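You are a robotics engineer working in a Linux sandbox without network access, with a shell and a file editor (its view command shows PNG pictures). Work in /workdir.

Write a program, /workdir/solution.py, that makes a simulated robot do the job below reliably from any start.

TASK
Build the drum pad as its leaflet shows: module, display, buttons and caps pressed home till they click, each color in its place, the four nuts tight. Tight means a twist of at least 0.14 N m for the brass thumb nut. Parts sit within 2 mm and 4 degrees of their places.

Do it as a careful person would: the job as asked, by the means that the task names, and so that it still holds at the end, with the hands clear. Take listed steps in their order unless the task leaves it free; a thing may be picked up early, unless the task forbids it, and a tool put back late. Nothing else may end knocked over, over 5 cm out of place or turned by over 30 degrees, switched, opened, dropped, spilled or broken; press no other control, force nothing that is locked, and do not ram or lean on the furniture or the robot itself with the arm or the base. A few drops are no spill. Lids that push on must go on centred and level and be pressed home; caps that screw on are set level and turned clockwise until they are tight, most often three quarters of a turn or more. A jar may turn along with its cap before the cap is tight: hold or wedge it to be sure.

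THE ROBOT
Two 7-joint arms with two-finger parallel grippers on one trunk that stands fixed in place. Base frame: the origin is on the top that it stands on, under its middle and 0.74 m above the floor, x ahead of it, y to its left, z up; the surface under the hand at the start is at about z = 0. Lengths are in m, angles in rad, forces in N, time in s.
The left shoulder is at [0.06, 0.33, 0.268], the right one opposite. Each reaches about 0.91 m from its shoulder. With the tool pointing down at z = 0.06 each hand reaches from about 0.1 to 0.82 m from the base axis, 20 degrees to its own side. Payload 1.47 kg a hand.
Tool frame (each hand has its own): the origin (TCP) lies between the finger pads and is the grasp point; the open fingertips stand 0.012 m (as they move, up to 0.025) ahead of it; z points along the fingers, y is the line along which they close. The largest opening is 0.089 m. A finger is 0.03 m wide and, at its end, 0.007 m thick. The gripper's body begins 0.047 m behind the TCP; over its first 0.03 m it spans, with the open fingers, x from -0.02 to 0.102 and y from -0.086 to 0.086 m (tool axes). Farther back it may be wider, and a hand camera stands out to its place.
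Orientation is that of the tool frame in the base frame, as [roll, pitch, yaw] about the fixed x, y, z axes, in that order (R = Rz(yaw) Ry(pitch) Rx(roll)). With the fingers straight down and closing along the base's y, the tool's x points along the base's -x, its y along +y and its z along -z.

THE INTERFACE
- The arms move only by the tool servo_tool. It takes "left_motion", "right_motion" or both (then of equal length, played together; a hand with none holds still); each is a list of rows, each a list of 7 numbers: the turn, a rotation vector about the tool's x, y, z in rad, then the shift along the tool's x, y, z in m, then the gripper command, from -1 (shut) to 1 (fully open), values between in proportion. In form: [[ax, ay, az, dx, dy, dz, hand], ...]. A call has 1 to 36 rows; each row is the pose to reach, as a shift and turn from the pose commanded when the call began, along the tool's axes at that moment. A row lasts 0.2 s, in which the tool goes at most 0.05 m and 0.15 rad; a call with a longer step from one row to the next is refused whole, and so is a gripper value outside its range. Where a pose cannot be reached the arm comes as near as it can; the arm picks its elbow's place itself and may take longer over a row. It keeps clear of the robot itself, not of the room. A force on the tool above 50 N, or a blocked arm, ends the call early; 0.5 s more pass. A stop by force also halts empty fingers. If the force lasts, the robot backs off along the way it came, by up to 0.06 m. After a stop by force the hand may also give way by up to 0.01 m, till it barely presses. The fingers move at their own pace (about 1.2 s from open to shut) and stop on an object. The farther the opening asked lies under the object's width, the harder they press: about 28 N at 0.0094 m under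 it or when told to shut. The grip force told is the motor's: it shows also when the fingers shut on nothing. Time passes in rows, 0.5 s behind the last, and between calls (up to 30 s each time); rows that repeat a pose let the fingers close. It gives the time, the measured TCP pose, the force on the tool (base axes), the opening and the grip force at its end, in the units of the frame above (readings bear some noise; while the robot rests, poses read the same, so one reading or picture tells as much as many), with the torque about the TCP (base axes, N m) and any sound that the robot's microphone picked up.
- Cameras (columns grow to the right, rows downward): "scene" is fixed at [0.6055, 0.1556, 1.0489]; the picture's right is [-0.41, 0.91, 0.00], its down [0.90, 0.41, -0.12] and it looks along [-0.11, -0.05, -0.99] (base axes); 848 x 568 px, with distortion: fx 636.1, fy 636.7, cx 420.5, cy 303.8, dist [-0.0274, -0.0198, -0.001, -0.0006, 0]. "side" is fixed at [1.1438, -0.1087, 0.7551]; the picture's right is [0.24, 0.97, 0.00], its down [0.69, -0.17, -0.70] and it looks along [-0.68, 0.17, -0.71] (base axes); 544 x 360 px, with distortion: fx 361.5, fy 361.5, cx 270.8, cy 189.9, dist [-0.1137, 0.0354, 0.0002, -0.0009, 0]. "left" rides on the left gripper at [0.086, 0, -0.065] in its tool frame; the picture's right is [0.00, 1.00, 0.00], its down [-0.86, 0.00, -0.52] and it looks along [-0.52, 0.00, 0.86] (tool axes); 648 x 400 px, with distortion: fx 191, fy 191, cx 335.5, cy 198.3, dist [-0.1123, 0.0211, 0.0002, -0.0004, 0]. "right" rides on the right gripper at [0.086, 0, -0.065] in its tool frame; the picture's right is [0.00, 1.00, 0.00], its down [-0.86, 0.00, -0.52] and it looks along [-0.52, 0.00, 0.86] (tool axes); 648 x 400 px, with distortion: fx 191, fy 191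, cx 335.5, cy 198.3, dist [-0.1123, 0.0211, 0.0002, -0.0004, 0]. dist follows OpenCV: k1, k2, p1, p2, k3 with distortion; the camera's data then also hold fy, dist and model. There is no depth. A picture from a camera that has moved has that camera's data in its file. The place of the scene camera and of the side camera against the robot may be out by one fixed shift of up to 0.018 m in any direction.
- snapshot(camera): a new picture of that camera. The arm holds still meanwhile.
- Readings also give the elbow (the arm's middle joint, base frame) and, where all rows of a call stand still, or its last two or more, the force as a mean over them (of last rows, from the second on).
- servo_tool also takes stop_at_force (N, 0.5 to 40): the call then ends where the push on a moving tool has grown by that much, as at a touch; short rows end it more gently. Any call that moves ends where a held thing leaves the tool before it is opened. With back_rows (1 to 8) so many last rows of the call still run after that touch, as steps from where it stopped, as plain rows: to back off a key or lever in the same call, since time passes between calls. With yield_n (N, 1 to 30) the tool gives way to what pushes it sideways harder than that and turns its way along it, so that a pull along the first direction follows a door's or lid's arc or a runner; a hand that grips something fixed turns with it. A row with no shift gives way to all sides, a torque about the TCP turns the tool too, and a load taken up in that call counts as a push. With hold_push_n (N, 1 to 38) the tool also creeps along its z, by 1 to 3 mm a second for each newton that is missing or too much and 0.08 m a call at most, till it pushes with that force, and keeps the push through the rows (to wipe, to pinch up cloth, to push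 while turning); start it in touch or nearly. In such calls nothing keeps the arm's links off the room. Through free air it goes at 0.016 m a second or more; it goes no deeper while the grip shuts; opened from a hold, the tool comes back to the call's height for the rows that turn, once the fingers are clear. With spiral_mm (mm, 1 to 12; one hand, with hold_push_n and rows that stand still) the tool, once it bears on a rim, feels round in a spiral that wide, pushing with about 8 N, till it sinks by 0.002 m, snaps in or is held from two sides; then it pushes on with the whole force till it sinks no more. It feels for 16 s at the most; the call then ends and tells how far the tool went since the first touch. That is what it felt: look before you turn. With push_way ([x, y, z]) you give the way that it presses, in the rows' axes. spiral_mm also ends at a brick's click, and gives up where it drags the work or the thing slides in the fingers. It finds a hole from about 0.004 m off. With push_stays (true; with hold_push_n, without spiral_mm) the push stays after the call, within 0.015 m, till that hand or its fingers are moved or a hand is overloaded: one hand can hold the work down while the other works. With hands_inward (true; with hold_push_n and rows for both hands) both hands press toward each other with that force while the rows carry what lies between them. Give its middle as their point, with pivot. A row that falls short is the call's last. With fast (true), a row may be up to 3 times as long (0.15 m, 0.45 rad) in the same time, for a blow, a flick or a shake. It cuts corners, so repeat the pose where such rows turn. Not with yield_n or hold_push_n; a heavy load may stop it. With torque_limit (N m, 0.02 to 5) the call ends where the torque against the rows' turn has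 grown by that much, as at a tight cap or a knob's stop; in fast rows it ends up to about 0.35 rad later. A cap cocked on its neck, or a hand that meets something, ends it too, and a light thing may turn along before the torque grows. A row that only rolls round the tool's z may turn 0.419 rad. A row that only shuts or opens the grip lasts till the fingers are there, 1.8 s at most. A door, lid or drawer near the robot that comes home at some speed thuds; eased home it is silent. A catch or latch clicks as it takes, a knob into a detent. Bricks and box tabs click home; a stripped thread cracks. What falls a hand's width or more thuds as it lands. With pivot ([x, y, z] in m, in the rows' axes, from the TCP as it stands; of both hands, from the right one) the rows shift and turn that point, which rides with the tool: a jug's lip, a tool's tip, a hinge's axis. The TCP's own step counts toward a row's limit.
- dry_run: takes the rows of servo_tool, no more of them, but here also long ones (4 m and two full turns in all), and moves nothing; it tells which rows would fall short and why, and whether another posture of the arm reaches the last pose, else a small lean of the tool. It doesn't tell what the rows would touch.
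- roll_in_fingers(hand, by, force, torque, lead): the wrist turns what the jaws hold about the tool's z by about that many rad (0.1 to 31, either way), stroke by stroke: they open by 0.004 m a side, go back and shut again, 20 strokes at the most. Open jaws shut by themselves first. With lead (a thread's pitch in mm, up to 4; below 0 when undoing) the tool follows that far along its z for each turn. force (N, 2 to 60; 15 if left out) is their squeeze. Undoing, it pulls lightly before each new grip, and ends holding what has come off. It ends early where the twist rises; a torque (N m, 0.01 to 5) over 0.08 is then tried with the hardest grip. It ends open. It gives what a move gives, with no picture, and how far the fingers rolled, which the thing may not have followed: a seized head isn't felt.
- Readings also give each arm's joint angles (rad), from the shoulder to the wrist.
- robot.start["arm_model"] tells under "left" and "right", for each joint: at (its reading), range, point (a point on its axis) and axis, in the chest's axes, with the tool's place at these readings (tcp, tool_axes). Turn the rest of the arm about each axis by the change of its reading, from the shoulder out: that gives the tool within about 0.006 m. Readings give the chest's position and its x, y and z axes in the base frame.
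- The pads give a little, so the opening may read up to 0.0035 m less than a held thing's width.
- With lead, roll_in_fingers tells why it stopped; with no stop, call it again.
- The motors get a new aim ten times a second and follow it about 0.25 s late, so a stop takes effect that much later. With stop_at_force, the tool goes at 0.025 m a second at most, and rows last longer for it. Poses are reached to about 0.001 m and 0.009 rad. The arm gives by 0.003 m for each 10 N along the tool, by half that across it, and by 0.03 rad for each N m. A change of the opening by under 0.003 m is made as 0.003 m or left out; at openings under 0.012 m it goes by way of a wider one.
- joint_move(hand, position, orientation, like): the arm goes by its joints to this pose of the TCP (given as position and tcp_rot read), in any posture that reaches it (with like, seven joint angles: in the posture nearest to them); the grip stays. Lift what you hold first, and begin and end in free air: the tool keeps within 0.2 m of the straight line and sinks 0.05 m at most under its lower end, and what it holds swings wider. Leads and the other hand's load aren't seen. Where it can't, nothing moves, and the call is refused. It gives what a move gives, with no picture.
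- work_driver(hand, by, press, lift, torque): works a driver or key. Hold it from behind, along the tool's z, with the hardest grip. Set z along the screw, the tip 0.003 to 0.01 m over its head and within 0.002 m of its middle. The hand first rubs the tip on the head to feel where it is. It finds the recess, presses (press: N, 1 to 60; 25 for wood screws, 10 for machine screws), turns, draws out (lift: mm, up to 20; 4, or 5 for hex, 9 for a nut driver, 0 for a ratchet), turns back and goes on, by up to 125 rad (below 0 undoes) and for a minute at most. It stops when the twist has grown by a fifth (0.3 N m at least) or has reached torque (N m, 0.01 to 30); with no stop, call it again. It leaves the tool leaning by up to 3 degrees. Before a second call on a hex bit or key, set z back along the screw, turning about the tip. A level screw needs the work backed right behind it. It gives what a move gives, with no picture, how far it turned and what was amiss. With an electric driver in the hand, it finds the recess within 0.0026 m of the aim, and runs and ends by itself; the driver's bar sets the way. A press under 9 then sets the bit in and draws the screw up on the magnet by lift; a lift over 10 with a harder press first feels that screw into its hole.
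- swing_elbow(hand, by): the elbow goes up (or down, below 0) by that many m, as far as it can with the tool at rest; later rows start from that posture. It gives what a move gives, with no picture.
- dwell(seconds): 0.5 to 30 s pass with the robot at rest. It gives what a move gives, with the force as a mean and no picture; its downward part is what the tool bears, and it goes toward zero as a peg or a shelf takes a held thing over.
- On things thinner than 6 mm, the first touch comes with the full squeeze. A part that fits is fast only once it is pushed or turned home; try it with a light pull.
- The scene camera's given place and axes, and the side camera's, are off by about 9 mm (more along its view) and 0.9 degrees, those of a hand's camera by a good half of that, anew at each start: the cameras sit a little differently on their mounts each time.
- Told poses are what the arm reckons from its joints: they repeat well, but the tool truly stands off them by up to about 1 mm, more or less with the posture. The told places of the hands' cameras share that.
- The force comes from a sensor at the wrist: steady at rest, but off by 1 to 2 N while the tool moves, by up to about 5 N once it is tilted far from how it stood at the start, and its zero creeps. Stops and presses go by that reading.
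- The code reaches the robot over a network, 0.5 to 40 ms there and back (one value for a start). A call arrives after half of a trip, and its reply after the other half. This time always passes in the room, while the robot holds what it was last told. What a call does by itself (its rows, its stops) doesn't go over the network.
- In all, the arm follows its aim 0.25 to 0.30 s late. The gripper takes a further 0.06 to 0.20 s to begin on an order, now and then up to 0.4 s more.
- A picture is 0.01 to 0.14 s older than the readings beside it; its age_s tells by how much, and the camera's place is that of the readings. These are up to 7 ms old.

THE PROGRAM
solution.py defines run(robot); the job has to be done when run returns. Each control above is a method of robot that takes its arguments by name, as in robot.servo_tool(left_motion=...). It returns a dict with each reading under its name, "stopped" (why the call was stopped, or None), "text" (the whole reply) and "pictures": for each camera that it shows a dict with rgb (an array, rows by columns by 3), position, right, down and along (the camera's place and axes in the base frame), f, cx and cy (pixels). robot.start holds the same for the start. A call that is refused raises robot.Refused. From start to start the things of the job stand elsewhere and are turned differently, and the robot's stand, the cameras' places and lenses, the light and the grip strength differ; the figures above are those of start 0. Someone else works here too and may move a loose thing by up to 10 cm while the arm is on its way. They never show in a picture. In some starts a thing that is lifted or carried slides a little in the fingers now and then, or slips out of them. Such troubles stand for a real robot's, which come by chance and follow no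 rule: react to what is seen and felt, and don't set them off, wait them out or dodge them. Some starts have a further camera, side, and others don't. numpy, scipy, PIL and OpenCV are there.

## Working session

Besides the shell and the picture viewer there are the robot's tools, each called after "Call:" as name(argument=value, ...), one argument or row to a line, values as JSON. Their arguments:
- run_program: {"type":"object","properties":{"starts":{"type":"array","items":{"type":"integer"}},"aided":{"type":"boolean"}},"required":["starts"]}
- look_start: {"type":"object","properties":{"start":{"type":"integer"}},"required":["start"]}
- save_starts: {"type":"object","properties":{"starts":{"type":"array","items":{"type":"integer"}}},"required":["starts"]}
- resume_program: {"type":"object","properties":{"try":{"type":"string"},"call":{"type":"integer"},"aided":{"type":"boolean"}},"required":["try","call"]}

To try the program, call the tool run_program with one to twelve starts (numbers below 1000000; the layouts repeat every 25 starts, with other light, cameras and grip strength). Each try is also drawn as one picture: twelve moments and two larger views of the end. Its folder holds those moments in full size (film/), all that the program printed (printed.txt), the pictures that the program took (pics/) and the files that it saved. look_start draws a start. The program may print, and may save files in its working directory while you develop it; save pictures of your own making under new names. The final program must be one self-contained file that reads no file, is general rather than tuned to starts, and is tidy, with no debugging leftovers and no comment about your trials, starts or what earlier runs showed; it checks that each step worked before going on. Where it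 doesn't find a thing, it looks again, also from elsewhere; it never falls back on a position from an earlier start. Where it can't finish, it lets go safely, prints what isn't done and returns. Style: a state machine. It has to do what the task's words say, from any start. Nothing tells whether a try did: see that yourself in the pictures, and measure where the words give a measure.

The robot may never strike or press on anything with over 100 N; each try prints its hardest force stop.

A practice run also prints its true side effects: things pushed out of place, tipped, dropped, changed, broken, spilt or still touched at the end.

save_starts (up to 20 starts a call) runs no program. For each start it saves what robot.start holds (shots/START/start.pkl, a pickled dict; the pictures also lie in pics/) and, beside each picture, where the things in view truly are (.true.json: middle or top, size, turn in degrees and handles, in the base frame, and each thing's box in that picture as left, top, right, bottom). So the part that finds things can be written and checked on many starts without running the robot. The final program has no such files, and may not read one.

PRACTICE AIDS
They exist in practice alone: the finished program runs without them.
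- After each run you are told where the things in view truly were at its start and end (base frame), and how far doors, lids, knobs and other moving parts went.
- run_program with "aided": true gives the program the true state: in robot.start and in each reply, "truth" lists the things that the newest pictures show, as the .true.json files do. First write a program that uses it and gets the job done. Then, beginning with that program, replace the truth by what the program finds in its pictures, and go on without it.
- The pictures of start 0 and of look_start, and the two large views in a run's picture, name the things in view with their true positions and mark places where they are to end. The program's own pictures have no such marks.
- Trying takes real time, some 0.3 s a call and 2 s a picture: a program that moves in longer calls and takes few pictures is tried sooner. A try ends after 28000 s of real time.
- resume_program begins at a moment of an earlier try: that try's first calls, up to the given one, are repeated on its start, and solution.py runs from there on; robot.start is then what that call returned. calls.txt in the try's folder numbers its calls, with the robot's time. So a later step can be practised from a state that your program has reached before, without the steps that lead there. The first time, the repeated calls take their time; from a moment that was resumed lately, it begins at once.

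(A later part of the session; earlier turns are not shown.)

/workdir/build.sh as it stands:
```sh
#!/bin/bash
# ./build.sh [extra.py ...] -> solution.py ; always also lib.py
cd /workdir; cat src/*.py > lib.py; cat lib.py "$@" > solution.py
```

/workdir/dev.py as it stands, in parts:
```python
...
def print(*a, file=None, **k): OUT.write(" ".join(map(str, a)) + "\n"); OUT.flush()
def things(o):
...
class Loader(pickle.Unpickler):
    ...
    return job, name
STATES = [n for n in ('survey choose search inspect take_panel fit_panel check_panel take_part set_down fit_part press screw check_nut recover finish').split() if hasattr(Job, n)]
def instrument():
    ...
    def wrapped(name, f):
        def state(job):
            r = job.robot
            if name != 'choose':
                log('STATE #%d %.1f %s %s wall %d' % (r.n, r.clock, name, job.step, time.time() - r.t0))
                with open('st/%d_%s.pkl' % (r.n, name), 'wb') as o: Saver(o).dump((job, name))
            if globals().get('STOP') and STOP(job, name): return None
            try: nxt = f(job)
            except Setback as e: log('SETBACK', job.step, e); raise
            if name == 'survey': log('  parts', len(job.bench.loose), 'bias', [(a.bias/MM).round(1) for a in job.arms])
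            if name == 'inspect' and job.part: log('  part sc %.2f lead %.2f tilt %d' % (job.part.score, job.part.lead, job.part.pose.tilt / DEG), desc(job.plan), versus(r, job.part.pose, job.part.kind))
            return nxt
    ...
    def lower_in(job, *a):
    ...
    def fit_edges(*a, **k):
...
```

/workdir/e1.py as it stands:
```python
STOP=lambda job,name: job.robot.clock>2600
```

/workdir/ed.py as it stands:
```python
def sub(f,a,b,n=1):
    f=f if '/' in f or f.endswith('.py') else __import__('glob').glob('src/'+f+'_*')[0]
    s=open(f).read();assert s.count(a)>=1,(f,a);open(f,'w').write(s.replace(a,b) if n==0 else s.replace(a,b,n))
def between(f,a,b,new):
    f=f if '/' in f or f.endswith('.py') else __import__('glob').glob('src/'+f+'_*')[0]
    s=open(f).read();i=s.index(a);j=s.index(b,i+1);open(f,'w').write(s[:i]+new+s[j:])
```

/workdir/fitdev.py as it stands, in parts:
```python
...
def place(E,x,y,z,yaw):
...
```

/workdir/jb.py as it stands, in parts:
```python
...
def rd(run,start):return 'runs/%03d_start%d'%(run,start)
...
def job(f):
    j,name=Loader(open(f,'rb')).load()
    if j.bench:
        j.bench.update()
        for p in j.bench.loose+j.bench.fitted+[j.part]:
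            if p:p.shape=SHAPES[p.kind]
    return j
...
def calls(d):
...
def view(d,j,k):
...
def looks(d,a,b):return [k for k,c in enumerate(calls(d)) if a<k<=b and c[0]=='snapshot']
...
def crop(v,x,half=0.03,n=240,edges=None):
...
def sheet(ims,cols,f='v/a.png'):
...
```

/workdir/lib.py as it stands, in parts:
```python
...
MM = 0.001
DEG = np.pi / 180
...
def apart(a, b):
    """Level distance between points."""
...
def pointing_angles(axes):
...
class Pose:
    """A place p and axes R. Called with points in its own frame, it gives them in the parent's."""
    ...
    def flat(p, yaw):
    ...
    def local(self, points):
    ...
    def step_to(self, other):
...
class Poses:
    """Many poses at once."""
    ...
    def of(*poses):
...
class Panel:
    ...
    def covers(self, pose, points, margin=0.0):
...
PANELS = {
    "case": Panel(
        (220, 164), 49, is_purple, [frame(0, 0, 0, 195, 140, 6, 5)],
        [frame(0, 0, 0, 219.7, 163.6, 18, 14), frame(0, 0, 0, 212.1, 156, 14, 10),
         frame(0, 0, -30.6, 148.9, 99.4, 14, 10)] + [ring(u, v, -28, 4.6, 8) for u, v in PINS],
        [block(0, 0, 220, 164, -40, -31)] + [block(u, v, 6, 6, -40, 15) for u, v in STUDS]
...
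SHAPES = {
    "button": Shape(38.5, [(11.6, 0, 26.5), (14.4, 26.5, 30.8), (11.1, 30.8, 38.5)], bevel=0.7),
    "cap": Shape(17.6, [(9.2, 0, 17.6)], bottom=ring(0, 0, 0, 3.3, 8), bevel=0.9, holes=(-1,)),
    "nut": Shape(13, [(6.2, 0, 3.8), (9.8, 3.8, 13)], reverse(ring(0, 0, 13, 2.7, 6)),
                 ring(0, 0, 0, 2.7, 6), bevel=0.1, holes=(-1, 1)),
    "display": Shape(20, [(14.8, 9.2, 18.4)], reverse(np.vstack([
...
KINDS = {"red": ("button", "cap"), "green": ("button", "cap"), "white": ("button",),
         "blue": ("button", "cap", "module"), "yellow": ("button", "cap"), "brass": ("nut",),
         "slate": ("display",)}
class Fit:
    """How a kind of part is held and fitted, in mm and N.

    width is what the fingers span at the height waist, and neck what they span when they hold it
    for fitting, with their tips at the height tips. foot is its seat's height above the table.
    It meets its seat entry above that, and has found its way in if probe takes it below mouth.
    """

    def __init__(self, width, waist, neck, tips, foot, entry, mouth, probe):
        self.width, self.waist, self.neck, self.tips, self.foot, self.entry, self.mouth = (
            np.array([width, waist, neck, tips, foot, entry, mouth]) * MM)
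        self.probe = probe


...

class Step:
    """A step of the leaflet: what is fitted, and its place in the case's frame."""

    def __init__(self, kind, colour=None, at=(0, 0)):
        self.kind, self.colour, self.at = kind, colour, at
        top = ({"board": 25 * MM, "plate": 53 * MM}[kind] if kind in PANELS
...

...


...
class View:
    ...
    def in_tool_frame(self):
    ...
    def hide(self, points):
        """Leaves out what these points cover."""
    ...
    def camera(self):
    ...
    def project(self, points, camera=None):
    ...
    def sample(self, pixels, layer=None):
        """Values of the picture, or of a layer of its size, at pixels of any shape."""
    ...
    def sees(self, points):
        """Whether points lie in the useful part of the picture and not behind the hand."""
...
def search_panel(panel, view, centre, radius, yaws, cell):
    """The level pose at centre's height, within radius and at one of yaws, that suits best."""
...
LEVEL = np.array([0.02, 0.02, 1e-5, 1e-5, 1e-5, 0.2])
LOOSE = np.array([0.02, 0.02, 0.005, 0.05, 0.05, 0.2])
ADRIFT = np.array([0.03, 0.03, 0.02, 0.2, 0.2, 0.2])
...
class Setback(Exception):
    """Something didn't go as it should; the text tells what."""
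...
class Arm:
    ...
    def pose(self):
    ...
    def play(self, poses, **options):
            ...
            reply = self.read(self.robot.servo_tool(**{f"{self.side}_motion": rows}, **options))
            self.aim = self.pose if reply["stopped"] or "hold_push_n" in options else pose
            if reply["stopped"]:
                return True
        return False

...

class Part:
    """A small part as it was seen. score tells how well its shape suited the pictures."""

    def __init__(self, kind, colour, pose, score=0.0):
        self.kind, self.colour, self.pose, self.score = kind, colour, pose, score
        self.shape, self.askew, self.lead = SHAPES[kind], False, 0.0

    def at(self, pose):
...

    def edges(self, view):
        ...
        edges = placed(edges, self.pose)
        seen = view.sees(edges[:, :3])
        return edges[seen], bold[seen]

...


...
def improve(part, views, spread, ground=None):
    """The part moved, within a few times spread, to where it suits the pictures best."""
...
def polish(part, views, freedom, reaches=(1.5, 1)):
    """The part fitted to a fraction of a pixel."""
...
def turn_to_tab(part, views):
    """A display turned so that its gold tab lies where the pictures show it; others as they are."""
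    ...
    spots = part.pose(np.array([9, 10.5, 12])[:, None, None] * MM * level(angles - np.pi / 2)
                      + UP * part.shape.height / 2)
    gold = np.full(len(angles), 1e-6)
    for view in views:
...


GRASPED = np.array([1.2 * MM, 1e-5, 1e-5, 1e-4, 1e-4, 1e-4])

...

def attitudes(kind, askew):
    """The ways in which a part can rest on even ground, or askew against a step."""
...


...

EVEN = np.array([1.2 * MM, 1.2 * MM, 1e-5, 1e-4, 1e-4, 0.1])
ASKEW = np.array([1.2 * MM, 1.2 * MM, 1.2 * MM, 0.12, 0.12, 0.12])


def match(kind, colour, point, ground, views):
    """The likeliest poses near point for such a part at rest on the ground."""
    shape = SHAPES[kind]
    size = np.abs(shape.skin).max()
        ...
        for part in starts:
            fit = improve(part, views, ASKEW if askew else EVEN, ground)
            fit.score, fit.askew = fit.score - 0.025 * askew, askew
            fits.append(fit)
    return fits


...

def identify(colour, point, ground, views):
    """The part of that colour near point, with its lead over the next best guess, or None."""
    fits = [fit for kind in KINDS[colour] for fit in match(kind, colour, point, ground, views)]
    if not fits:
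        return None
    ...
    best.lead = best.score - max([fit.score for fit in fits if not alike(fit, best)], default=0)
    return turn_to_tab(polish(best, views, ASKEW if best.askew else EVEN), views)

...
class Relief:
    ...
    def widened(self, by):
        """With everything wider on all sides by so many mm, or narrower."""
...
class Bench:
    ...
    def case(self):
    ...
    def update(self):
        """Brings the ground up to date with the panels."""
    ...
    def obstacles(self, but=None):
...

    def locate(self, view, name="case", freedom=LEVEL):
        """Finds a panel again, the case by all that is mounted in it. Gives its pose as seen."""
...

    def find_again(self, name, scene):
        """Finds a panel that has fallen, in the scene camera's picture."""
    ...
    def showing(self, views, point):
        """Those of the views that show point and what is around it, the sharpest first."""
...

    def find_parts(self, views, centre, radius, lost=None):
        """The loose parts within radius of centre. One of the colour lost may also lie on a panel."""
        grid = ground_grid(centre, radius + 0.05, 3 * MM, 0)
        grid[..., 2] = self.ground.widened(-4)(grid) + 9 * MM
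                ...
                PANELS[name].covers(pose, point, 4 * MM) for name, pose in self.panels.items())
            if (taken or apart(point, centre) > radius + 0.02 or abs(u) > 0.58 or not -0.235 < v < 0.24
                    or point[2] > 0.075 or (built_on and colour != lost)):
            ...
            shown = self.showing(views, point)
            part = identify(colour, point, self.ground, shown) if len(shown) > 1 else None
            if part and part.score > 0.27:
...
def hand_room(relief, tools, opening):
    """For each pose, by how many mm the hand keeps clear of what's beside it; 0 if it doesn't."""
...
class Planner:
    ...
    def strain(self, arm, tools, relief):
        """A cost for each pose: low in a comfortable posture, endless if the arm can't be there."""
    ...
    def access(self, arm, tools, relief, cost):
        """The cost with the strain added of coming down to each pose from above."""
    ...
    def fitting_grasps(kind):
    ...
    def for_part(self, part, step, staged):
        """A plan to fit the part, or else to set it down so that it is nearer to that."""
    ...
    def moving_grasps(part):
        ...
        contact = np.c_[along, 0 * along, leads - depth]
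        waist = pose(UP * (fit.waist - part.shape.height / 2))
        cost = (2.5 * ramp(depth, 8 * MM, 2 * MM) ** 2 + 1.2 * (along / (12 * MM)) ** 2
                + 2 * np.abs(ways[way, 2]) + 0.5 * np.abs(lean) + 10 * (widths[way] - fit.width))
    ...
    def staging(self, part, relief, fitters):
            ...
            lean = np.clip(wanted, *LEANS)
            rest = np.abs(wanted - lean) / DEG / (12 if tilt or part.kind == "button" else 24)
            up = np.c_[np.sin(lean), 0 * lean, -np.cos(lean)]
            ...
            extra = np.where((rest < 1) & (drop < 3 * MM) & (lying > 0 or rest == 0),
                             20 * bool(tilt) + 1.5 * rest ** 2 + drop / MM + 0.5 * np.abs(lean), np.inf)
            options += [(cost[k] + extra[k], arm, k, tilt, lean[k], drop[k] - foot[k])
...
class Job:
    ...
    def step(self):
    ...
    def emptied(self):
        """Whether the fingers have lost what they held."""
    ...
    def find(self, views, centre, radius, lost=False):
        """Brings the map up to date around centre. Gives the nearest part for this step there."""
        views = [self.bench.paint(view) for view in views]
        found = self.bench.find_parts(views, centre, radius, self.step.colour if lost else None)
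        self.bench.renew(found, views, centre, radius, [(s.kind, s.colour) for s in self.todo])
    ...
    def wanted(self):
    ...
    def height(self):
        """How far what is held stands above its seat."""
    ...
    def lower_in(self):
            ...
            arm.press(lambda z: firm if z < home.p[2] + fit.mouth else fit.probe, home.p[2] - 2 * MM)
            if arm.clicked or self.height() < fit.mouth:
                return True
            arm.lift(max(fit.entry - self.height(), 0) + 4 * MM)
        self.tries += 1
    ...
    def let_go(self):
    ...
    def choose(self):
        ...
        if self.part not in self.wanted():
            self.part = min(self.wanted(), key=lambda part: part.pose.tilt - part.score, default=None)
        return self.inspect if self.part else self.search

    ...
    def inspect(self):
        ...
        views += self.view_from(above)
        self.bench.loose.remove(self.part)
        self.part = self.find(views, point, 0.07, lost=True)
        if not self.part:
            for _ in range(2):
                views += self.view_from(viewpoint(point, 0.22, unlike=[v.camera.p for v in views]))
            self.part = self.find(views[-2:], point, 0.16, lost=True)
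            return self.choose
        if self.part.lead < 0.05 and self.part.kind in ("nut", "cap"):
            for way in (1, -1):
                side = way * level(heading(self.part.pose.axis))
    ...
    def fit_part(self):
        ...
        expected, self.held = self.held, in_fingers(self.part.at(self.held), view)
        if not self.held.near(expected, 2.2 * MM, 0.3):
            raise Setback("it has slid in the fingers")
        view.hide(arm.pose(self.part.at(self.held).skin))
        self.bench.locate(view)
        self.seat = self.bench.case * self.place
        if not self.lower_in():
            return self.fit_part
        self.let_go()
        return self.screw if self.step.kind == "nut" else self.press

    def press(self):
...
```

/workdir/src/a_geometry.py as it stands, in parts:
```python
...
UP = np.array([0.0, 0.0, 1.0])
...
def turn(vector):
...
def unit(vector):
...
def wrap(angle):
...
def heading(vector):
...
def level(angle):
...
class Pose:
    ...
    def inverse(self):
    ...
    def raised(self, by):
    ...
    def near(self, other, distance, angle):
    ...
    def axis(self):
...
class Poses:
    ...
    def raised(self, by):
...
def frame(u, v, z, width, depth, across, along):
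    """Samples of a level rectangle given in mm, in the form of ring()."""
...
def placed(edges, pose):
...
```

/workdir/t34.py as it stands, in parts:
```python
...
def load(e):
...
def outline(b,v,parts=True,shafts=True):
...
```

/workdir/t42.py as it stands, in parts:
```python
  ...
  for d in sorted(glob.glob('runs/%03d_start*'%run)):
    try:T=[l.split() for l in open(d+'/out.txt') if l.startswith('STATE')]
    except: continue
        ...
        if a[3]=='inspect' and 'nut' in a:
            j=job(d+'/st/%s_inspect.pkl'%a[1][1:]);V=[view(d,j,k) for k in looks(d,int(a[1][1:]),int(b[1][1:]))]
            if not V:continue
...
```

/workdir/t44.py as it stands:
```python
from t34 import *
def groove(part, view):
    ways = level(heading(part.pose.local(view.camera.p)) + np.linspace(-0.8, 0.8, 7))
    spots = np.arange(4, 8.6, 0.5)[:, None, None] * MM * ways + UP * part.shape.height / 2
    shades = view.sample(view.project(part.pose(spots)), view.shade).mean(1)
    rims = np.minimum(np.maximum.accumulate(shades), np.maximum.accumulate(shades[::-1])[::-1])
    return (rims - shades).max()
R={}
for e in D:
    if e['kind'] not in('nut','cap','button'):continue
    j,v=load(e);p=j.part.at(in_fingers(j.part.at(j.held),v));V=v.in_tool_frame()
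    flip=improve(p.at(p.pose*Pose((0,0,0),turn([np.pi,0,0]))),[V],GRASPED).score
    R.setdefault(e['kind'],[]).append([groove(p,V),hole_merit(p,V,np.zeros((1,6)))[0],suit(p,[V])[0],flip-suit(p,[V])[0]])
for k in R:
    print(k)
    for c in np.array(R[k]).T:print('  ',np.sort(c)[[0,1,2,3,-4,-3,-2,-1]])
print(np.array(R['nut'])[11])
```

```bash
cd /workdir && ./lg 18 51 668 686 | cut -c1-150; ./lg 18 51 | awk '/^#75[25] /{p=1} p' | grep -v "board\|plate\|pressed" | cut -c1-150 | head -70
```

```text
 #668 945.6 r n8 [ 617.9 -149.3 103.9] w56.6 F [-0.3, -0.3, 0.2] Tz -0.01 
 #669 look right
 #670 947.8 r n8 [ 609. -158.9 115.7] w56.6 F [-0.1, 0.6, -0.1] Tz -0.01 
 #671 look right
 part sc 0.93 lead 0.27 tilt 0 r FIT c0.2 pick(l0 r0) put(l0 R0.59) ERR [-0.55 0.85 0.24] tilt 0.0/0 yaw 63.99
STATE #671 947.8 take_part the blue button at (72, -8) wall 2274
 #672 951.4 r n2 [ 608.4 -161.9 115.5] w30.4 F [0.1, 0.5, -0.2] Tz -0.01 
 #673 954.2 r n11 [ 608.4 -161.9 65.4] w30.4 F [-0.1, 0.1, -0.2] Tz 0.0 {saf: 6} 
 #674 955.3 r n1 [ 608.3 -162. 65.4] w21.8 F [-0.1, 0.1, -0.4] Tz 0.0 
STATE #674 955.3 fit_part the blue button at (72, -8) wall 2281
 #675 958.3 r n12 [496.9 63.8 135.5] w21.8 F [-0.1, 0.1, 0.0] Tz -0.01 
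 #676 look right
 in_fingers [ 1. -0.]
 fit_edges n266 share 0.52 [ 0.2 -0.62 0. -0. -0. 0.37]
 fit_edges n266 share 0.51 [ 0.23 -0.71 0. -0. -0. 0.35]
 held [ 0.76 -0.02 37.82] [-0. -0. 0.37] ERR [-1.67 0.81 1.33] tilt 0.3/0 yaw 63.68
 board ERR [ -1.36 0.52 -20. ] tilt 0.0/0 yaw 0.22
 plate ERR [-1.36 0.52 2. ] tilt 0.0/0 yaw 0.22
 #677 959.4 r n1 [497.9 62.7 135.7] w21.8 F [-0.3, 0.0, -0.3] Tz -0.01 
 #678 960.9 r n5 [497.5 63. 114.6] w21.8 F [-0.1, 0.3, -0.2] Tz 0.0 {saf: 5} 
 #679 961.6 r n1 [497.6 62.8 113.1] w21.8 F [0.2, 0.3, -0.5] Tz -0.01 
 #680 962.4 r n1 [497. 62.2 112.3] w21.8 F [-0.1, 0.2, -0.4] Tz -0.01 
 #681 963.7 r n11 [497.2 62.4 99.2] w0.0 F [-0.3, 0.1, -0.2] Tz -0.01 {saf: 4} {row 5: the held thing left the tool; the commanded pose is now the mea
 #682 964.4 r n1 [497.4 62.6 96. ] w0.0 F [-0.4, -0.1, 0.1] Tz 0.0 
 #683 965.1 r n1 [497.2 62.4 92.4] w0.0 F [-0.2, 0.1, -0.4] Tz -0.01 
 #684 965.9 r n1 [497.1 62.5 89.9] w0.0 F [-0.2, 0.2, 1.7] Tz -0.01 
 #685 966.6 r n1 [497.5 62.7 89.8] w0.0 F [-2.1, -1.7, 7.0] Tz 0.0 
 #686 967.4 r n1 [497.6 62.6 89.8] w0.0 F [-1.6, -1.3, 8.1] Tz 0.0 
#752 1027.2 recover the blue button at (72, -8)
#755 1032.1 search the blue button at (72, -8)
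#781 1055.7 inspect the blue button at (72, -8)
 part sc 0.72 lead 0.25 tilt 84 l stage c6.0 pick(l-14 r0) put(l69 R0.58) ERR [-1.74 1.44 0.51] tilt 84.0/84 yaw -125.68
#785 1090.0 take_part the blue button at (72, -8)
#789 1098.4 set_down the blue button at (72, -8)
#797 1110.1 inspect the blue button at (72, -8)
 part sc 0.78 lead 0.26 tilt 0 l stage c4.3 pick(l0 r0) put(l0 R0.58) ERR [-0.96 0.89 0.25] tilt 0.0/0 yaw 105.02
#803 1120.3 take_part the blue button at (72, -8)
#806 1130.3 set_down the blue button at (72, -8)
#811 1139.2 inspect the blue button at (72, -8)
 part sc 0.81 lead 0.26 tilt 0 l stage c4.3 pick(l0 r0) put(l0 R0.58) ERR [-0.84 0.28 0.27] tilt 0.0/0 yaw 107.01
#815 1146.6 take_part the blue button at (72, -8)
#818 1156.0 set_down the blue button at (72, -8)
#823 1164.0 inspect the blue button at (72, -8)
 part sc 0.79 lead 0.26 tilt 0 l stage c4.3 pick(l0 r0) put(l0 R0.58) ERR [-1.74 0.37 0.26] tilt 0.0/0 yaw 108.01
#827 1171.5 take_part the blue button at (72, -8)
#830 1182.0 set_down the blue button at (72, -8)
#835 1189.7 inspect the blue button at (72, -8)
 part sc 0.77 lead 0.27 tilt 0 l stage c4.3 pick(l0 r0) put(l0 R0.58) ERR [-1.53 1. 0.25] tilt 0.0/0 yaw 111.00
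#839 1197.3 take_part the blue button at (72, -8)
#842 1206.6 set_down the blue button at (72, -8)
#847 1214.2 inspect the blue button at (72, -8)
 part sc 0.78 lead 0.25 tilt 0 l stage c4.3 pick(l0 r0) put(l0 R0.58) ERR [-1.38 0.68 0.25] tilt 0.0/0 yaw 104.03
#851 1222.0 take_part the blue button at (72, -8)
#854 1232.4 set_down the blue button at (72, -8)
#859 1240.3 inspect the blue button at (72, -8)
 part sc 0.80 lead 0.29 tilt 0 l stage c4.3 pick(l0 r0) put(l0 R0.58) ERR [-0.87 0.96 0.26] tilt 0.0/0 yaw 93.02
#863 1248.5 take_part the blue button at (72, -8)
#866 1259.0 set_down the blue button at (72, -8)
#871 1266.8 inspect the blue button at (72, -8)
 part sc 0.79 lead 0.27 tilt 0 l stage c4.3 pick(l0 r0) put(l0 R0.58) ERR [-1.45 0.18 0.25] tilt 0.0/0 yaw 92.04
#875 1274.3 take_part the blue button at (72, -8)
#878 1283.6 set_down the blue button at (72, -8)
#883 1291.4 inspect the blue button at (72, -8)
 part sc 0.78 lead 0.24 tilt 0 l stage c4.3 pick(l0 r0) put(l0 R0.58) ERR [-1.15 0.55 0.25] tilt 0.0/0 yaw 94.01
#887 1298.5 take_part the blue button at (72, -8)
#890 1308.4 set_down the blue button at (72, -8)
#895 1316.5 inspect the blue button at (72, -8)
 part sc 0.80 lead 0.24 tilt 0 l stage c4.3 pick(l0 r0) put(l0 R0.58) ERR [-1.65 0.64 0.25] tilt 0.0/0 yaw 90.06
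#899 1324.6 take_part the blue button at (72, -8)
#902 1334.9 set_down the blue button at (72, -8)
#907 1342.7 inspect the blue button at (72, -8)
 part sc 0.80 lead 0.27 tilt 0 l stage c4.3 pick(l0 r0) put(l0 R0.58) ERR [-1.21 0.95 0.25] tilt 0.0/0 yaw 87.01
#911 1350.2 take_part the blue button at (72, -8)
#914 1359.9 set_down the blue button at (72, -8)
#919 1367.4 inspect the blue button at (72, -8)
 part sc 0.80 lead 0.27 tilt 0 l stage c4.3 pick(l0 r0) put(l0 R0.58) ERR [-1.18 0.83 0.26] tilt 0.0/0 yaw 95.04
#923 1375.2 take_part the blue button at (72, -8)
#926 1385.2 set_down the blue button at (72, -8)
#931 1393.0 inspect the blue button at (72, -8)
 part sc 0.79 lead 0.26 tilt 0 l stage c4.3 pick(l0 r0) put(l0 R0.58) ERR [-1.43 0.62 0.25] tilt 0.0/0 yaw 84.02
#935 1401.2 take_part the blue button at (72, -8)
#938 1411.6 set_down the blue button at (72, -8)
#943 1419.2 inspect the blue button at (72, -8)
 part sc 0.81 lead 0.25 tilt 0 l stage c4.3 pick(l0 r0) put(l0 R0.58) ERR [-1.55 1.06 0.25] tilt 0.0/0 yaw 80.04
#947 1427.1 take_part the blue button at (72, -8)
#950 1436.9 set_down the blue button at (72, -8)
#955 1444.7 inspect the blue button at (72, -8)
 part sc 0.81 lead 0.28 tilt 0 l stage c4.3 pick(l0 r0) put(l0 R0.58) ERR [-1.8 0.89 0.26] tilt 0.0/0 yaw 77.02
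#959 1452.3 take_part the blue button at (72, -8)
#962 1462.3 set_down the blue button at (72, -8)
#967 1470.1 inspect the blue button at (72, -8)
 part sc 0.81 lead 0.27 tilt 0 l stage c4.3 pick(l0 r0) put(l0 R0.58) ERR [-1.08 0.42 0.26] tilt 0.0/0 yaw 77.05
#971 1477.6 take_part the blue button at (72, -8)
#974 1487.5 set_down the blue button at (72, -8)
#979 1495.3 inspect the blue button at (72, -8)
 part sc 0.78 lead 0.25 tilt 0 l stage c4.3 pick(l0 r0) put(l0 R0.58) ERR [-1.88 1.57 0.25] tilt 0.0/0 yaw 80.02
#983 1502.3 take_part the blue button at (72, -8)
#987 1512.1 set_down the blue button at (72, -8)
```

```bash
cd /workdir && cat > t45.py <<'E'
from jb import *
d=rd(18,51);r=calls(d)
for k in looks(d,670,760):
    T=rec.things(r[k][2]);print(k,[(t['name'],t['centre'],t['tilt']) for t in T if 'blue' in t['name'] and 'button' in t['name']])
for k in range(677,686):print(k,r[k][2]['right_gripper_width'],r[k][2]['right_finger_force'],r[k][2].get('heard'),r[k][2]['text'][:0])
j=job(d+'/st/803_take_part.pkl');P=j.planner;part=j.part;step=j.step
print(part.pose.p,[apart(part.pose.p,a.shoulder) for a in j.arms],j.bench.mat.local(part.pose.p))
seat,grasps=j.bench.case*step.place,P.fitting_grasps(part.kind);rel=j.bench.obstacles(part)
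for nm,pose in(('pick',part.pose),('put',seat)):
    T=Poses.of(*(Pose.flat(pose.p,pose.yaw)*g for g in grasps));print(nm,hand_room(rel,T,0.030))
    for a in j.arms:print(a.side,P.access(a,T,rel,np.zeros(len(T))).round(1),P.strain(a,T,rel).round(1))
E
python3 t45.py
```

```text
671 []
676 []
756 []
758 []
760 []
677 0.0218 28.0 None 
678 0.0218 28.3 None 
679 0.0218 27.8 None 
680 0.0218 27.7 None 
681 0.0 20.5 None 
682 0.0 19.9 None 
683 0.0 20.0 None 
684 0.0 22.0 None 
685 0.0 22.2 None 
[0.63 0.29 0.03] [np.float64(0.8465120345845812), np.float64(0.5754355209097686)] [ 0.3  -0.15  0.03]
pick [12. 12. 12. 12. 12. 12. 12. 12. 12. 12. 12. 12. 12. 12. 12. 12. 12. 12. 12. 12. 12. 12. 12. 12.]
right [inf inf inf inf inf inf inf inf inf inf inf inf inf inf inf inf inf inf inf inf inf inf inf inf] [inf inf inf inf inf inf inf inf inf inf inf inf inf inf inf inf inf inf inf inf inf inf inf inf]
left [0.2 0.2 0.1 0.1 0.1 0.1 0.1 0.  0.  0.  0.4 0.9 inf 1.  0.5 0.4 0.4 0.3 0.3 0.3 0.3 0.2 0.2 0.2] [0.2 0.2 0.1 0.1 0.1 0.1 0.1 0.  0.  0.  0.4 0.9 inf 1.  0.5 0.4 0.4 0.3 0.3 0.3 0.3 0.2 0.2 0.2]
put [0. 0. 0. 0. 0. 0. 0. 0. 0. 0. 0. 0. 0. 0. 0. 0. 0. 0. 0. 0. 0. 0. 0. 0.]
right [0.2 0.2 0.2 0.2 0.2 0.3 0.3 0.7 1.2 inf 0.9 0.4 0.3 0.2 0.2 0.2 0.2 0.2 0.1 0.1 0.1 0.1 0.1 0.1] [0.2 0.2 0.2 0.2 0.2 0.3 0.3 0.7 1.2 inf 0.9 0.4 0.3 0.2 0.2 0.2 0.2 0.2 0.1 0.1 0.1 0.1 0.1 0.1]
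left [0.1 0.  0.4 0.9 inf 1.2 0.6 0.4 0.4 0.4 0.4 0.3 0.3 0.3 0.3 0.2 0.2 0.2 0.2 0.2 0.1 0.1 0.1 0.1] [0.1 0.  0.4 0.9 inf 1.2 0.6 0.4 0.4 0.4 0.4 0.3 0.3 0.3 0.3 0.2 0.2 0.2 0.2 0.2 0.1 0.1 0.1 0.1]
```

```bash
cd /workdir && cat >> t45.py <<'E'
for p in j.bench.loose:print(p.colour,p.kind,(j.bench.case.local(p.pose.p)/MM).round(),round(p.pose.tilt/DEG),round(p.score,2))
j=job(d+'/st/755_search.pkl');V=[view(d,j,k) for k in looks(d,755,781)];c=j.bench.case(np.array([0.05,0,0.01]))
ims=[crop(v,c,0.07,320) for v in j.bench.showing(V,c)[:5]];sheet(ims,5)
E
python3 t45.py | tail -9
```

```text
blue button [ 301. -147.  -21.] 0 0.78
green cap [-123. -182.  -31.] 0 0.76
red cap [-275. -164.  -31.] 0 0.73
blue cap [-194. -202.  -40.] 90 0.71
white button [315. -92. -21.] 0 0.71
red button [  50. -198.  -31.] 65 0.68
yellow cap [-364. -184.  -31.] 0 0.68
white button [ 369. -147.  -26.] 84 0.57
blue button [72. -9. 23.] 180 0.44
```

View /workdir/v/a.png

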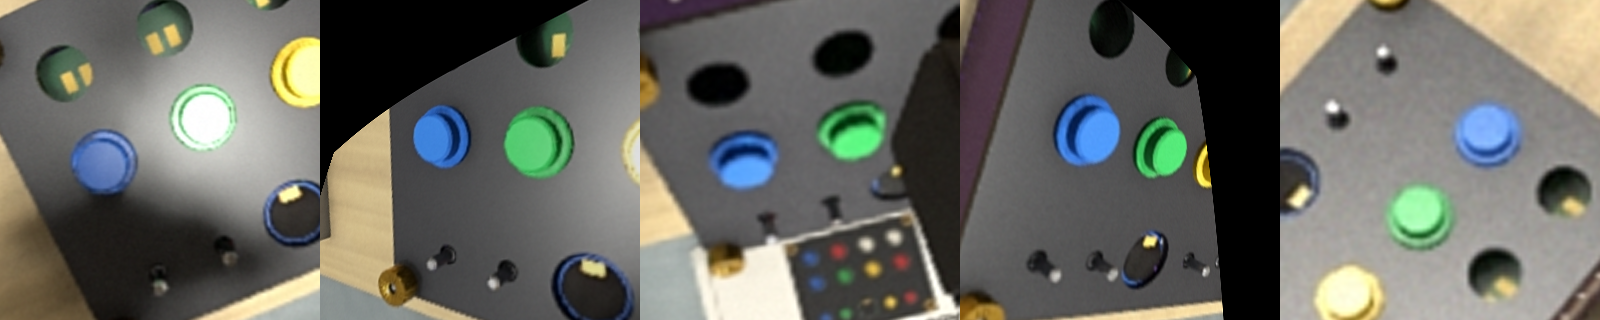

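```bash
cd /workdir && ./lg 18 53 87 102 | cut -c1-170; ./lg 18 53 | grep -A3 "nut at (-100, -72)" | head -5; cat runs/018_start53/printed.txt | tail -30 | cut -c1-200
```

```text
 #87 147.2 r n1 [ 588.7 -249.8 43.1] w29.9 F [-0.2, 0.1, 0.4] Tz 0.0 
STATE #87 147.2 fit_part the slate display at (0, 52) wall 408
 #88 150.2 r n12 [433.2 -59.7 114.1] w29.9 F [0.1, 0.2, -0.5] Tz 0.01 
 #89 look right
 in_fingers [ 0.1 -0.5]
 fit_edges n285 share 0.90 [ 0.24 -0.23 0. -0. 0. 0.02]
 held [ 0.22 -0. 24.69] [-0. -0. -0.47] ERR [ 0.93 -0.79 0. ] tilt 0.2/0 yaw 0.47
 board ERR [ 0.67 -0.56 -20. ] tilt 0.0/0 yaw -0.07
 #90 151.2 r n1 [433.4 -59.8 114. ] w29.9 F [-0.5, 0.1, -0.4] Tz 0.02 
 #91 153.3 r n8 [433.4 -60.5 76.1] w29.9 F [-0.3, -0.3, -0.2] Tz 0.02 {saf: 5} 
 #92 154.1 r n1 [433.6 -60.7 75.2] w29.9 F [-0.3, 0.0, -0.3] Tz 0.02 
 #93 155.4 r n5 [433.7 -60. 71.7] w29.9 F [-0.3, 0.2, 0.1] Tz 0.01 {saf: 4} {row 4: F was asked; the commanded }
 #94 156.2 r n1 [434. -59.9 71.6] w29.9 F [-2.6, -1.6, 6.5] Tz 0.04 
 #95 157.0 r n1 [434.2 -59.9 71.5] w29.9 F [-3.9, -1.7, 10.2] Tz 0.05 
 #96 157.8 r n1 [434.2 -59.9 71.5] w29.9 F [-3.5, -2.7, 12.0] Tz 0.06 
 #97 158.6 r n1 [434.2 -59.9 71.5] w29.9 F [-3.9, -1.9, 13.3] Tz 0.05 
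 #98 159.3 r n1 [434.1 -60.4 71.4] w29.9 F [0.0, -0.1, -1.4] Tz 0.01 {heard: snap}
 pressed calls 6 over floor 8.3 True
 height 6.3 clicked True xy [-0.09 0.27]
 #99 160.3 r n1 [434.2 -60.3 71.5] w38.9 F [0.2, 0.0, -0.5] Tz 0.0 
STATE #99 160.3 press the slate display at (0, 52) wall 438
 #100 161.3 r n2 [434.5 -60.9 106.1] w38.9 F [-0.3, 0.0, -0.3] Tz 0.01 
STATE #100 161.3 take_panel the plate wall 442
 #101 164.8 r n14 [494.2 -61.2 102.6] w31.5 F [-0.2, 0.0, 0.0] Tz 0.0 
 #102 look right
 fit_edges n292 share 0.80 [-0.34 0.18 -0.22 -0.17 -0.24 0.1 ]
#119 186.8 inspect the brass nut at (-100, -72)
 part sc 0.92 lead 0.35 tilt 0 r FIT c0.4 pick(l0 r0) put(l0 R0.53) ERR [-0.07 -0.7 -0.5 ] tilt 0.0/0 yaw 117.00
#123 191.4 take_part the brass nut at (-100, -72)
#126 197.7 fit_part the brass nut at (-100, -72)
 in_fingers [-0.2 -0. ]
```

```bash
cd /workdir && python3 - <<'E'
from jb import *
d=rd(18,53);r=calls(d)
for k in looks(d,85,125):
    T=rec.things(r[k][2]);print(k,[(t['name'],t['centre'],t['tilt'],t['yaw']) for t in T if 'display' in t['name'] or 'board' in t['name']])
E
ls runs/018_start53
```

```text
89 [('encoder board', [0.485, -0.06, 0.045], 0, 90.0), ('round display', [0.432, -0.059, 0.09], 0, 90.0)]
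102 [('encoder board', [0.485, -0.06, 0.045], 0, 90.0), ('round display', [0.433, -0.06, 0.041], 0, 89.0)]
104 [('encoder board', [0.485, -0.06, 0.045], 0, 90.0), ('round display', [0.433, -0.06, 0.041], 0, 89.0)]
109 [('encoder board', [0.485, -0.06, 0.045], 0, 90.0), ('round display', [0.433, -0.06, 0.041], 0, 89.0)]
121 [('encoder board', [0.485, -0.06, 0.045], 0, 90.0), ('round display', [0.433, -0.06, 0.041], 0, 89.0)]
123 [('encoder board', [0.485, -0.06, 0.045], 0, 90.0), ('round display', [0.433, -0.06, 0.041], 0, 89.0)]
calls.txt
film
film.png
out.txt
pics
printed.txt
rec.pkl
solution.py
st
```

```bash
cd /workdir && cp -r src src_c6 && python3 - <<'E'
from ed import *
# ---- parts
sub('e','''        self.shape, self.askew, self.lead = SHAPES[kind], False, 0.0
''','''        self.shape, self.freedom, self.lead, self.floor = SHAPES[kind], EVEN, 0.0, -np.inf
''')
sub('e','seen = view.sees(edges[:, :3])\n        return','seen = view.sees(edges[:, :3]) & (edges[:, 2] > self.floor)\n        return')
between('e','EVEN = np.array','def match(','')
sub('e','class Part:','''EVEN = np.array([1.2 * MM, 1.2 * MM, 1e-5, 1e-4, 1e-4, 0.1])
ASKEW = np.array([1.2 * MM, 1.2 * MM, 1.2 * MM, 0.12, 0.12, 0.12])
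SEATED = np.array([0.6 * MM, 0.6 * MM, 1.5 * MM, 0.02, 0.02, 0.03])
GRASPED = np.array([1.2 * MM, 1e-5, 1e-5, 1e-4, 1e-4, 0.015])


class Part:''')
sub('e','''    """A small part as it was seen. score tells how well its shape suited the pictures."""
''','''    """A small part as it was seen.

    score tells how well its shape suited the pictures, and lead by how much better than any other
    guess. freedom is how far a fit may move it, and nothing of it shows below the height floor.
    """
''')
between('e','GRASPED = np.array([1.2 * MM, 1e-5, 1e-5, 1e-4, 1e-4, 1e-4])','def attitudes','''def groove(part, view):
    """How deep a dark ring shows on the near side of the part's top, as around a nut's collar."""
    ways = level(heading(part.pose.local(view.camera.p)) + np.linspace(-0.8, 0.8, 7))
    spots = np.arange(4, 8.6, 0.5)[:, None, None] * MM * ways + UP * part.shape.height / 2
    shades = view.sample(view.project(part.pose(spots)), view.shade).mean(1)
    rims = np.minimum(np.maximum.accumulate(shades), np.maximum.accumulate(shades[::-1])[::-1])
    return (rims - shades).max()


def in_fingers(part, view):
    """The pose of a held part in the tool's frame, as the hand's view shows it."""
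    views = [view.in_tool_frame()]
    fit = improve(part, views, GRASPED)
    if part.shape.holes:
        upturned = improve(part.at(part.pose * Pose(R=turn([np.pi, 0, 0]))), views, GRASPED)
        fit = upturned if upturned.score > fit.score - 0.05 else fit
    return polish(fit, views, 2 * GRASPED, (4, 2.5, 1.5, 1)).pose


''')
sub('e','+ UP * part.shape.height / 2)\n    gold','+ UP * (part.shape.height / 2 + 0.7 * MM))\n    gold')
sub('e','''            fit = improve(part, views, ASKEW if askew else EVEN, ground)
            fit.score, fit.askew = fit.score - 0.025 * askew, askew
            fits.append(fit)
    return fits
''','''            part.freedom = ASKEW if askew else EVEN
            fit = improve(part, views, part.freedom, ground)
            fit.score -= 0.025 * askew
            if kind == "nut" and fit.pose.tilt < 35 * DEG:
                fit.score -= np.mean([groove(fit, view) for view in views])
            fits.append(fit)
    return fits


def match_seat(kind, colour, seat, ground, views):
    """The likeliest poses for such a part that has dropped into that seat."""
    part = Part(kind, colour, seat)
    part.freedom, part.floor = SEATED, ground.widened(-4)(seat.p) - MM
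    return [improve(part.at(seat.raised(rise * MM)), views, SEATED) for rise in (1, 5, 9)]
''')
between('e','def identify(','    if not fits','''def identify(colour, point, ground, views, seats):
    """The part of that colour near point, on the ground or in one of the free seats, or None."""
    fits = [fit for kind in KINDS[colour] for fit in match(kind, colour, point, ground, views)]
    fits += [fit for kind, seat in seats if kind in KINDS[colour] and apart(seat.p, point) < 0.02
             for fit in match_seat(kind, colour, seat, ground, views)]
''')
sub('e','return turn_to_tab(polish(best, views, ASKEW if best.askew else EVEN), views)','''best = polish(turn_to_tab(best, views), views, best.freedom, (1.5, 1, 1))
    best.floor = -np.inf
    return best''')
# ---- bench
between('f','    def locate(','    def find_again','''    def outline(self, name, view):
        """The edges that a view should show of a panel; of the case, with what is mounted in it."""
        places = {name: Pose(), **(self.mounted if name == "case" else {})}
        top = "plate" if "plate" in places else name
        edges = np.vstack([placed(PANELS[key].edges, places[key])
                           for key in places if top != "plate" or key == top])
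        for part in self.fitted:
            if part.kind in ("button", "cap"):
                edges = edges[apart(edges[:, :3], part.pose.p) > 0.014]
        points = self.panels[name](edges[:, :3])
        rays = points + np.arange(0.007, 0.08, 0.002)[:, None, None] * unit(view.camera.p - points)
        return edges[(self.obstacles().widened(2)(rays) < rays[..., 2] + MM).all(0)], top, places[top]

    def locate(self, view, name="case", freedom=LIFTED, spot=(0, 0, 0)):
        """Finds a panel again, most exactly at a spot of its frame. Gives its pose as seen."""
        (edges, top, place), old = self.outline(name, view), self.panels[name]
        fallen = name in self.fallen
        freedom = ADRIFT if fallen else freedom
        pose, share = fit_edges(edges, old, [view], freedom, (8, 5) * fallen + (4, 2.5, 1.5, 1.2))
        if share < 0.65:
            yaws = self.panels[top].yaw + np.arange(-40, 41, 2) * DEG
            rough = search_panel(PANELS[top], view, self.panels[top].p, 0.11, yaws, 2 * MM)
            again = fit_edges(edges, rough * place.inverse(), [view], freedom)
            pose, share = max((pose, share), again, key=lambda fit: fit[1])
        if share < 0.45:
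            raise Setback(f"the {name} doesn't show where it was")
        ray = pose(spot) - view.camera.p
        point = view.camera.p + ray * (old(spot)[2] - view.camera.p[2]) / ray[2]
        self.panels[name] = pose if fallen else Pose.flat(point, pose.yaw) * Pose(np.negative(spot))
        self.update()
        return pose

''')
sub('f','''    def find_parts(self, views, centre, radius, lost=None):
        """The loose parts within radius of centre. One of the colour lost may also lie on a panel."""
''','''    def find_parts(self, views, centre, radius, lost=None, steps=()):
        """The loose parts within radius of centre.

        One of the colour lost may also lie on a panel, or stand in the seat of one of the steps.
        """
        seats = [(step.kind, self.case * step.place) for step in steps]
''')
sub('f','not -0.235 < v < 0.24','not -0.26 < v < 0.24')
sub('f','identify(colour, point, self.ground, shown)','identify(colour, point, self.ground, shown, seats)')
sub('c','LOOSE = np.array','LIFTED = np.array([0.02, 0.02, 0.005, 1e-5, 1e-5, 0.2])\nLOOSE = np.array')
# ---- planner
sub('g','''        waist = pose(UP * (fit.waist - part.shape.height / 2))
''','''        waist = pose(UP * (fit.waist - part.shape.height / 2 + fit.band / 3 * pose.axis[2]))
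''')
sub('g','''            rest = np.abs(wanted - lean) / DEG / (12 if tilt or part.kind == "button" else 24)''','''            rest = np.abs(wanted - lean) / DEG / (12 if part.kind == "button" else 24)''')
sub('g','1.5 * rest ** 2','3 * rest ** 2')
between('b','    width is what the fingers span','class Step:','''    width is what the fingers span on a band around the height waist, and neck what they span when
    they hold it for fitting, with their tips at the height tips. foot is its seat's height above the
    table. It meets its seat entry above that, and has found its way in if probe takes it below mouth.
    """

    def __init__(self, width, waist, band, neck, tips, foot, entry, mouth, probe):
        self.width, self.waist, self.band, self.neck, self.tips, self.foot, self.entry, self.mouth = (
            np.array([width, waist, band, neck, tips, foot, entry, mouth]) * MM)
        self.probe = probe


FITS = {"board": Fit(20, 10, 16, 20, 5, 23, 7, 2, 8),
        "module": Fit(20, 7, 0, 20, 4, 25, 9.5, 7, 20),
        "display": Fit(30, 14.5, 0, 30, 10, 31, 6.5, 4, 14),
        "plate": Fit(24, 2, 4, 24, 0, 49, 18, 2, 8),
        "nut": Fit(19.4, 8.4, 9, 19.4, 3.5, 53, 11, 8, 8),
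        "button": Fit(28.8, 28.6, 4, 22.2, 31.8, 26, 27, 6, 12),
        "cap": Fit(18.4, 8.8, 9, 18.4, 6, 55, 12, 8, 12)}


''')
# ---- arm
sub('d','''            if reply["stopped"]:
                return True''','''            if "left the tool" in str(reply["stopped"]):
                raise Setback("it left the fingers")
            if reply["stopped"]:
                return True''')
sub('d','''self.pose if reply["stopped"] or "hold_push_n" in options else pose''','''self.pose if reply["stopped"] else pose''')
# ---- job
sub('h','found = self.bench.find_parts(views, centre, radius, self.step.colour if lost else None)','''found = self.bench.find_parts(views, centre, radius, self.step.colour if lost else None,
                                      [step for step in self.todo if step.kind == self.step.kind])''')
sub('h','''            if arm.clicked or self.height() < fit.mouth:
                return True
''','''            if self.emptied() and not arm.clicked:
                raise Setback("it left the fingers")
            if self.step.kind == "nut" and self.height() < 1.5 * MM:
                raise Setback("it doesn't meet the thread")
            if arm.clicked or self.height() < fit.mouth:
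                return True
''')
sub('h','''            self.part = min(self.wanted(), key=lambda part: part.pose.tilt - part.score, default=None)
''','''            self.part = min(self.wanted(), default=None, key=lambda part: (
                not PANELS["case"].covers(self.bench.case, part.pose.p), part.pose.tilt - part.score))
''')
sub('h','''        self.bench.loose.remove(self.part)
        return self.fit_part if self.plan.final else self.set_down
''','''        self.bench.loose.remove(self.part)
        if not self.plan.final:
            return self.set_down
        self.seat, keyed = self.bench.case * self.step.place, bool(self.part.shape.box)
        if apart(pose.p, self.seat.p) < 2 * MM and self.height() < FITS[self.step.kind].mouth + 2 * MM and (
                not keyed or abs(wrap(pose.yaw - self.seat.yaw)) < 3 * DEG):
            return self.fasten
        return self.fit_part
''')
sub('h','''        if not self.held.near(expected, 2.2 * MM, 0.3):
            raise Setback("it has slid in the fingers")
''','''        if not self.held.near(expected, 2.2 * MM, 0.3):
            raise Setback("it doesn't sit in the fingers as it should")
''')
sub('h','''        self.bench.locate(view)
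        self.seat = self.bench.case * self.place
        if not self.lower_in():
            return self.fit_part
        self.let_go()
        return self.screw if self.step.kind == "nut" else self.press
''','''        self.bench.locate(view, spot=self.place.p + UP * (fit.entry - self.part.shape.height / 2))
        self.seat = self.bench.case * self.place
        return self.fasten if self.lower_in() else self.fit_part

    def fasten(self):
        self.let_go()
        return self.screw if self.step.kind == "nut" else self.press
''')
E
grep -n "askew" src/*.py dev.py | grep -v "def \|for askew\|if askew\|not askew\|\* askew\|kind, askew"; sed -i "s/fit_part press screw/fit_part fasten press screw/" dev.py; sed -i "s/if name != 'choose':/if name not in ('choose','fasten'):/" dev.py; ./build.sh dev.py e1.py; sed -n 80,100p src/a_geometry.py
```

```text
src/e_parts.py:210:    """The ways in which a part can rest on even ground, or askew against a step."""
class Pose:
    """A place p and axes R. Called with points in its own frame, it gives them in the parent's."""

    def __init__(self, p=(0, 0, 0), R=np.eye(3)):
        self.p, self.R = np.array(p, float), np.array(R, float)

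    @staticmethod
    def flat(p, yaw):
        return Pose(p, turn(UP * yaw))

    def __call__(self, points):
        return np.asarray(points, float) @ self.R.T + self.p

    def __mul__(self, other):
        return Pose(self(other.p), self.R @ other.R)

    def local(self, points):
        return (np.asarray(points, float) - self.p) @ self.R

    def inverse(self):
        return Pose(-self.p @ self.R, self.R.T)
```

```bash
cd /workdir && sed -i 's/if p:p.shape=SHAPES\[p.kind\]/if p:p.shape=SHAPES[p.kind];p.floor=-np.inf;p.freedom=EVEN/' jb.py && sed -i 's/p.askew/p.freedom is ASKEW/' t5.py && cat > t46.py <<'E'
from t34 import *
R={}
for e in D:
    if not(e['cl'] or e['kind']=='nut'):continue
    j,v=load(e);b=j.bench;h=in_fingers(j.part.at(j.held),v);v.hide(j.arm.pose(j.part.at(h).skin));fit=FITS[e['kind']]
    if not h.near(j.held,2.2*MM,0.3):print('rejected',e['name'],j.held.step_to(h));continue
    b.locate(v,spot=j.place.p+UP*(fit.entry-j.part.shape.height/2))
    R.setdefault(e['kind'],[]).append((e['final'].R.T@((e['final']*h).p-(b.case*j.place).p)/MM)[:2])
for k in R:A=np.array(R[k]);print(k,A.mean(0),A.std(0),np.hypot(*A.T).max().round(1))
d=rd(18,52)
T=[l.split() for l in open(d+'/out.txt') if l.startswith('STATE')]
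from time import time
for a,b in zip(T,T[1:]):
    if a[3]=='inspect' and 'nut' in a and int(a[1][1:])>380:
        j=job(d+'/st/%s_inspect.pkl'%a[1][1:]);V=[view(d,j,k) for k in looks(d,int(a[1][1:]),int(b[1][1:]))]
        p=j.find(V[:2],j.part.pose.p,0.07,True);pl=j.planner.for_part(p,j.step,0)
        print(a[1],p.pose.tilt/DEG,round(p.lead,2),pl and (pl.arm.side,round(pl.cost,1),np.array(pointing_angles(pl.pick.R))/DEG,np.array(pointing_angles(pl.put.R))/DEG,pl.pick.local(p.pose.p)/MM))
d=rd(18,51);j=job(d+'/st/755_search.pkl');V=[view(d,j,k) for k in looks(d,755,781)]
j.find(V,j.bench.case.p,0.62,True)
for p in j.bench.loose:print(p.colour,p.kind,(j.bench.case.local(p.pose.p)/MM).round(1),round(p.pose.tilt/DEG),round(p.score,2),round(p.lead,2))
j.part=None;j.choose();pl=j.planner.for_part(j.part,j.step,0);print(j.step.place.p/MM,pl.final,pl.cost,pl.pick.p,pl.put.p)
E
export OMP_NUM_THREADS=1; time python3 t46.py
```

```text
rejected 52 #432 the brass nut at (-100, 72) [-0.   -0.    0.    2.72 -1.57 -0.  ]
module [0.47 0.16] [0.43 0.32] 1.4
display [-0.08  0.  ] [0.34 0.44] 0.9
nut [-0.3   0.16] [0.71 0.51] 2.1
button [-0.28  0.09] [0.49 0.36] 1.9
cap [0.26 0.04] [0.67 0.35] 2.3
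#381 179.9980795478179 0.26 ('left', np.float64(28.8), array([-11.17,  -8.  ,   0.  ]), array([-152.41,   70.  ,    0.  ]), array([-5.85,  0.  , 23.46]))
#394 179.9950117142378 0.09 ('left', np.float64(29.0), array([-17.9 ,  -8.  ,  -0.01]), array([-152.41,   70.  ,    0.  ]), array([-5.85, -0.  , 23.46]))
#408 179.99432717529083 0.12 ('left', np.float64(29.0), array([-18.56,  -8.  ,  -0.  ]), array([-152.41,   70.  ,    0.  ]), array([-5.85, -0.  , 23.46]))
#416 179.9963943514495 0.09 ('left', np.float64(29.0), array([-22.64,  -8.  ,  -0.  ]), array([-152.41,   70.  ,    0.  ]), array([-5.85, -0.  , 23.46]))
blue button [72.5 -8.5 -2.2] 2 0.98 0.55
green cap [-122.7 -182.5  -31.2] 0 0.76 0.23
red cap [-274.7 -163.7  -31.2] 0 0.73 0.23
blue cap [-193.7 -202.1  -39.9] 90 0.71 0.0
white button [314.9 -92.3 -20.8] 0 0.71 0.35
red button [  50.3 -197.7  -30.5] 65 0.68 0.22
yellow cap [-363.8 -184.3  -31.2] 0 0.68 0.23
white button [ 369.8 -146.6  -26.5] 84 0.62 0.2
blue button [240.  -85.2 -26.5] 84 0.61 0.22
[72.   -8.   -3.75] True 0.18528818710302752 [0.5  0.06 0.08] [0.5  0.06 0.08]
real	1m2.536s
user	1m2.034s
sys	0m0.431s
```

```bash
cd /workdir
./build.sh dev.py e1.py
```

```text
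(no output)
```

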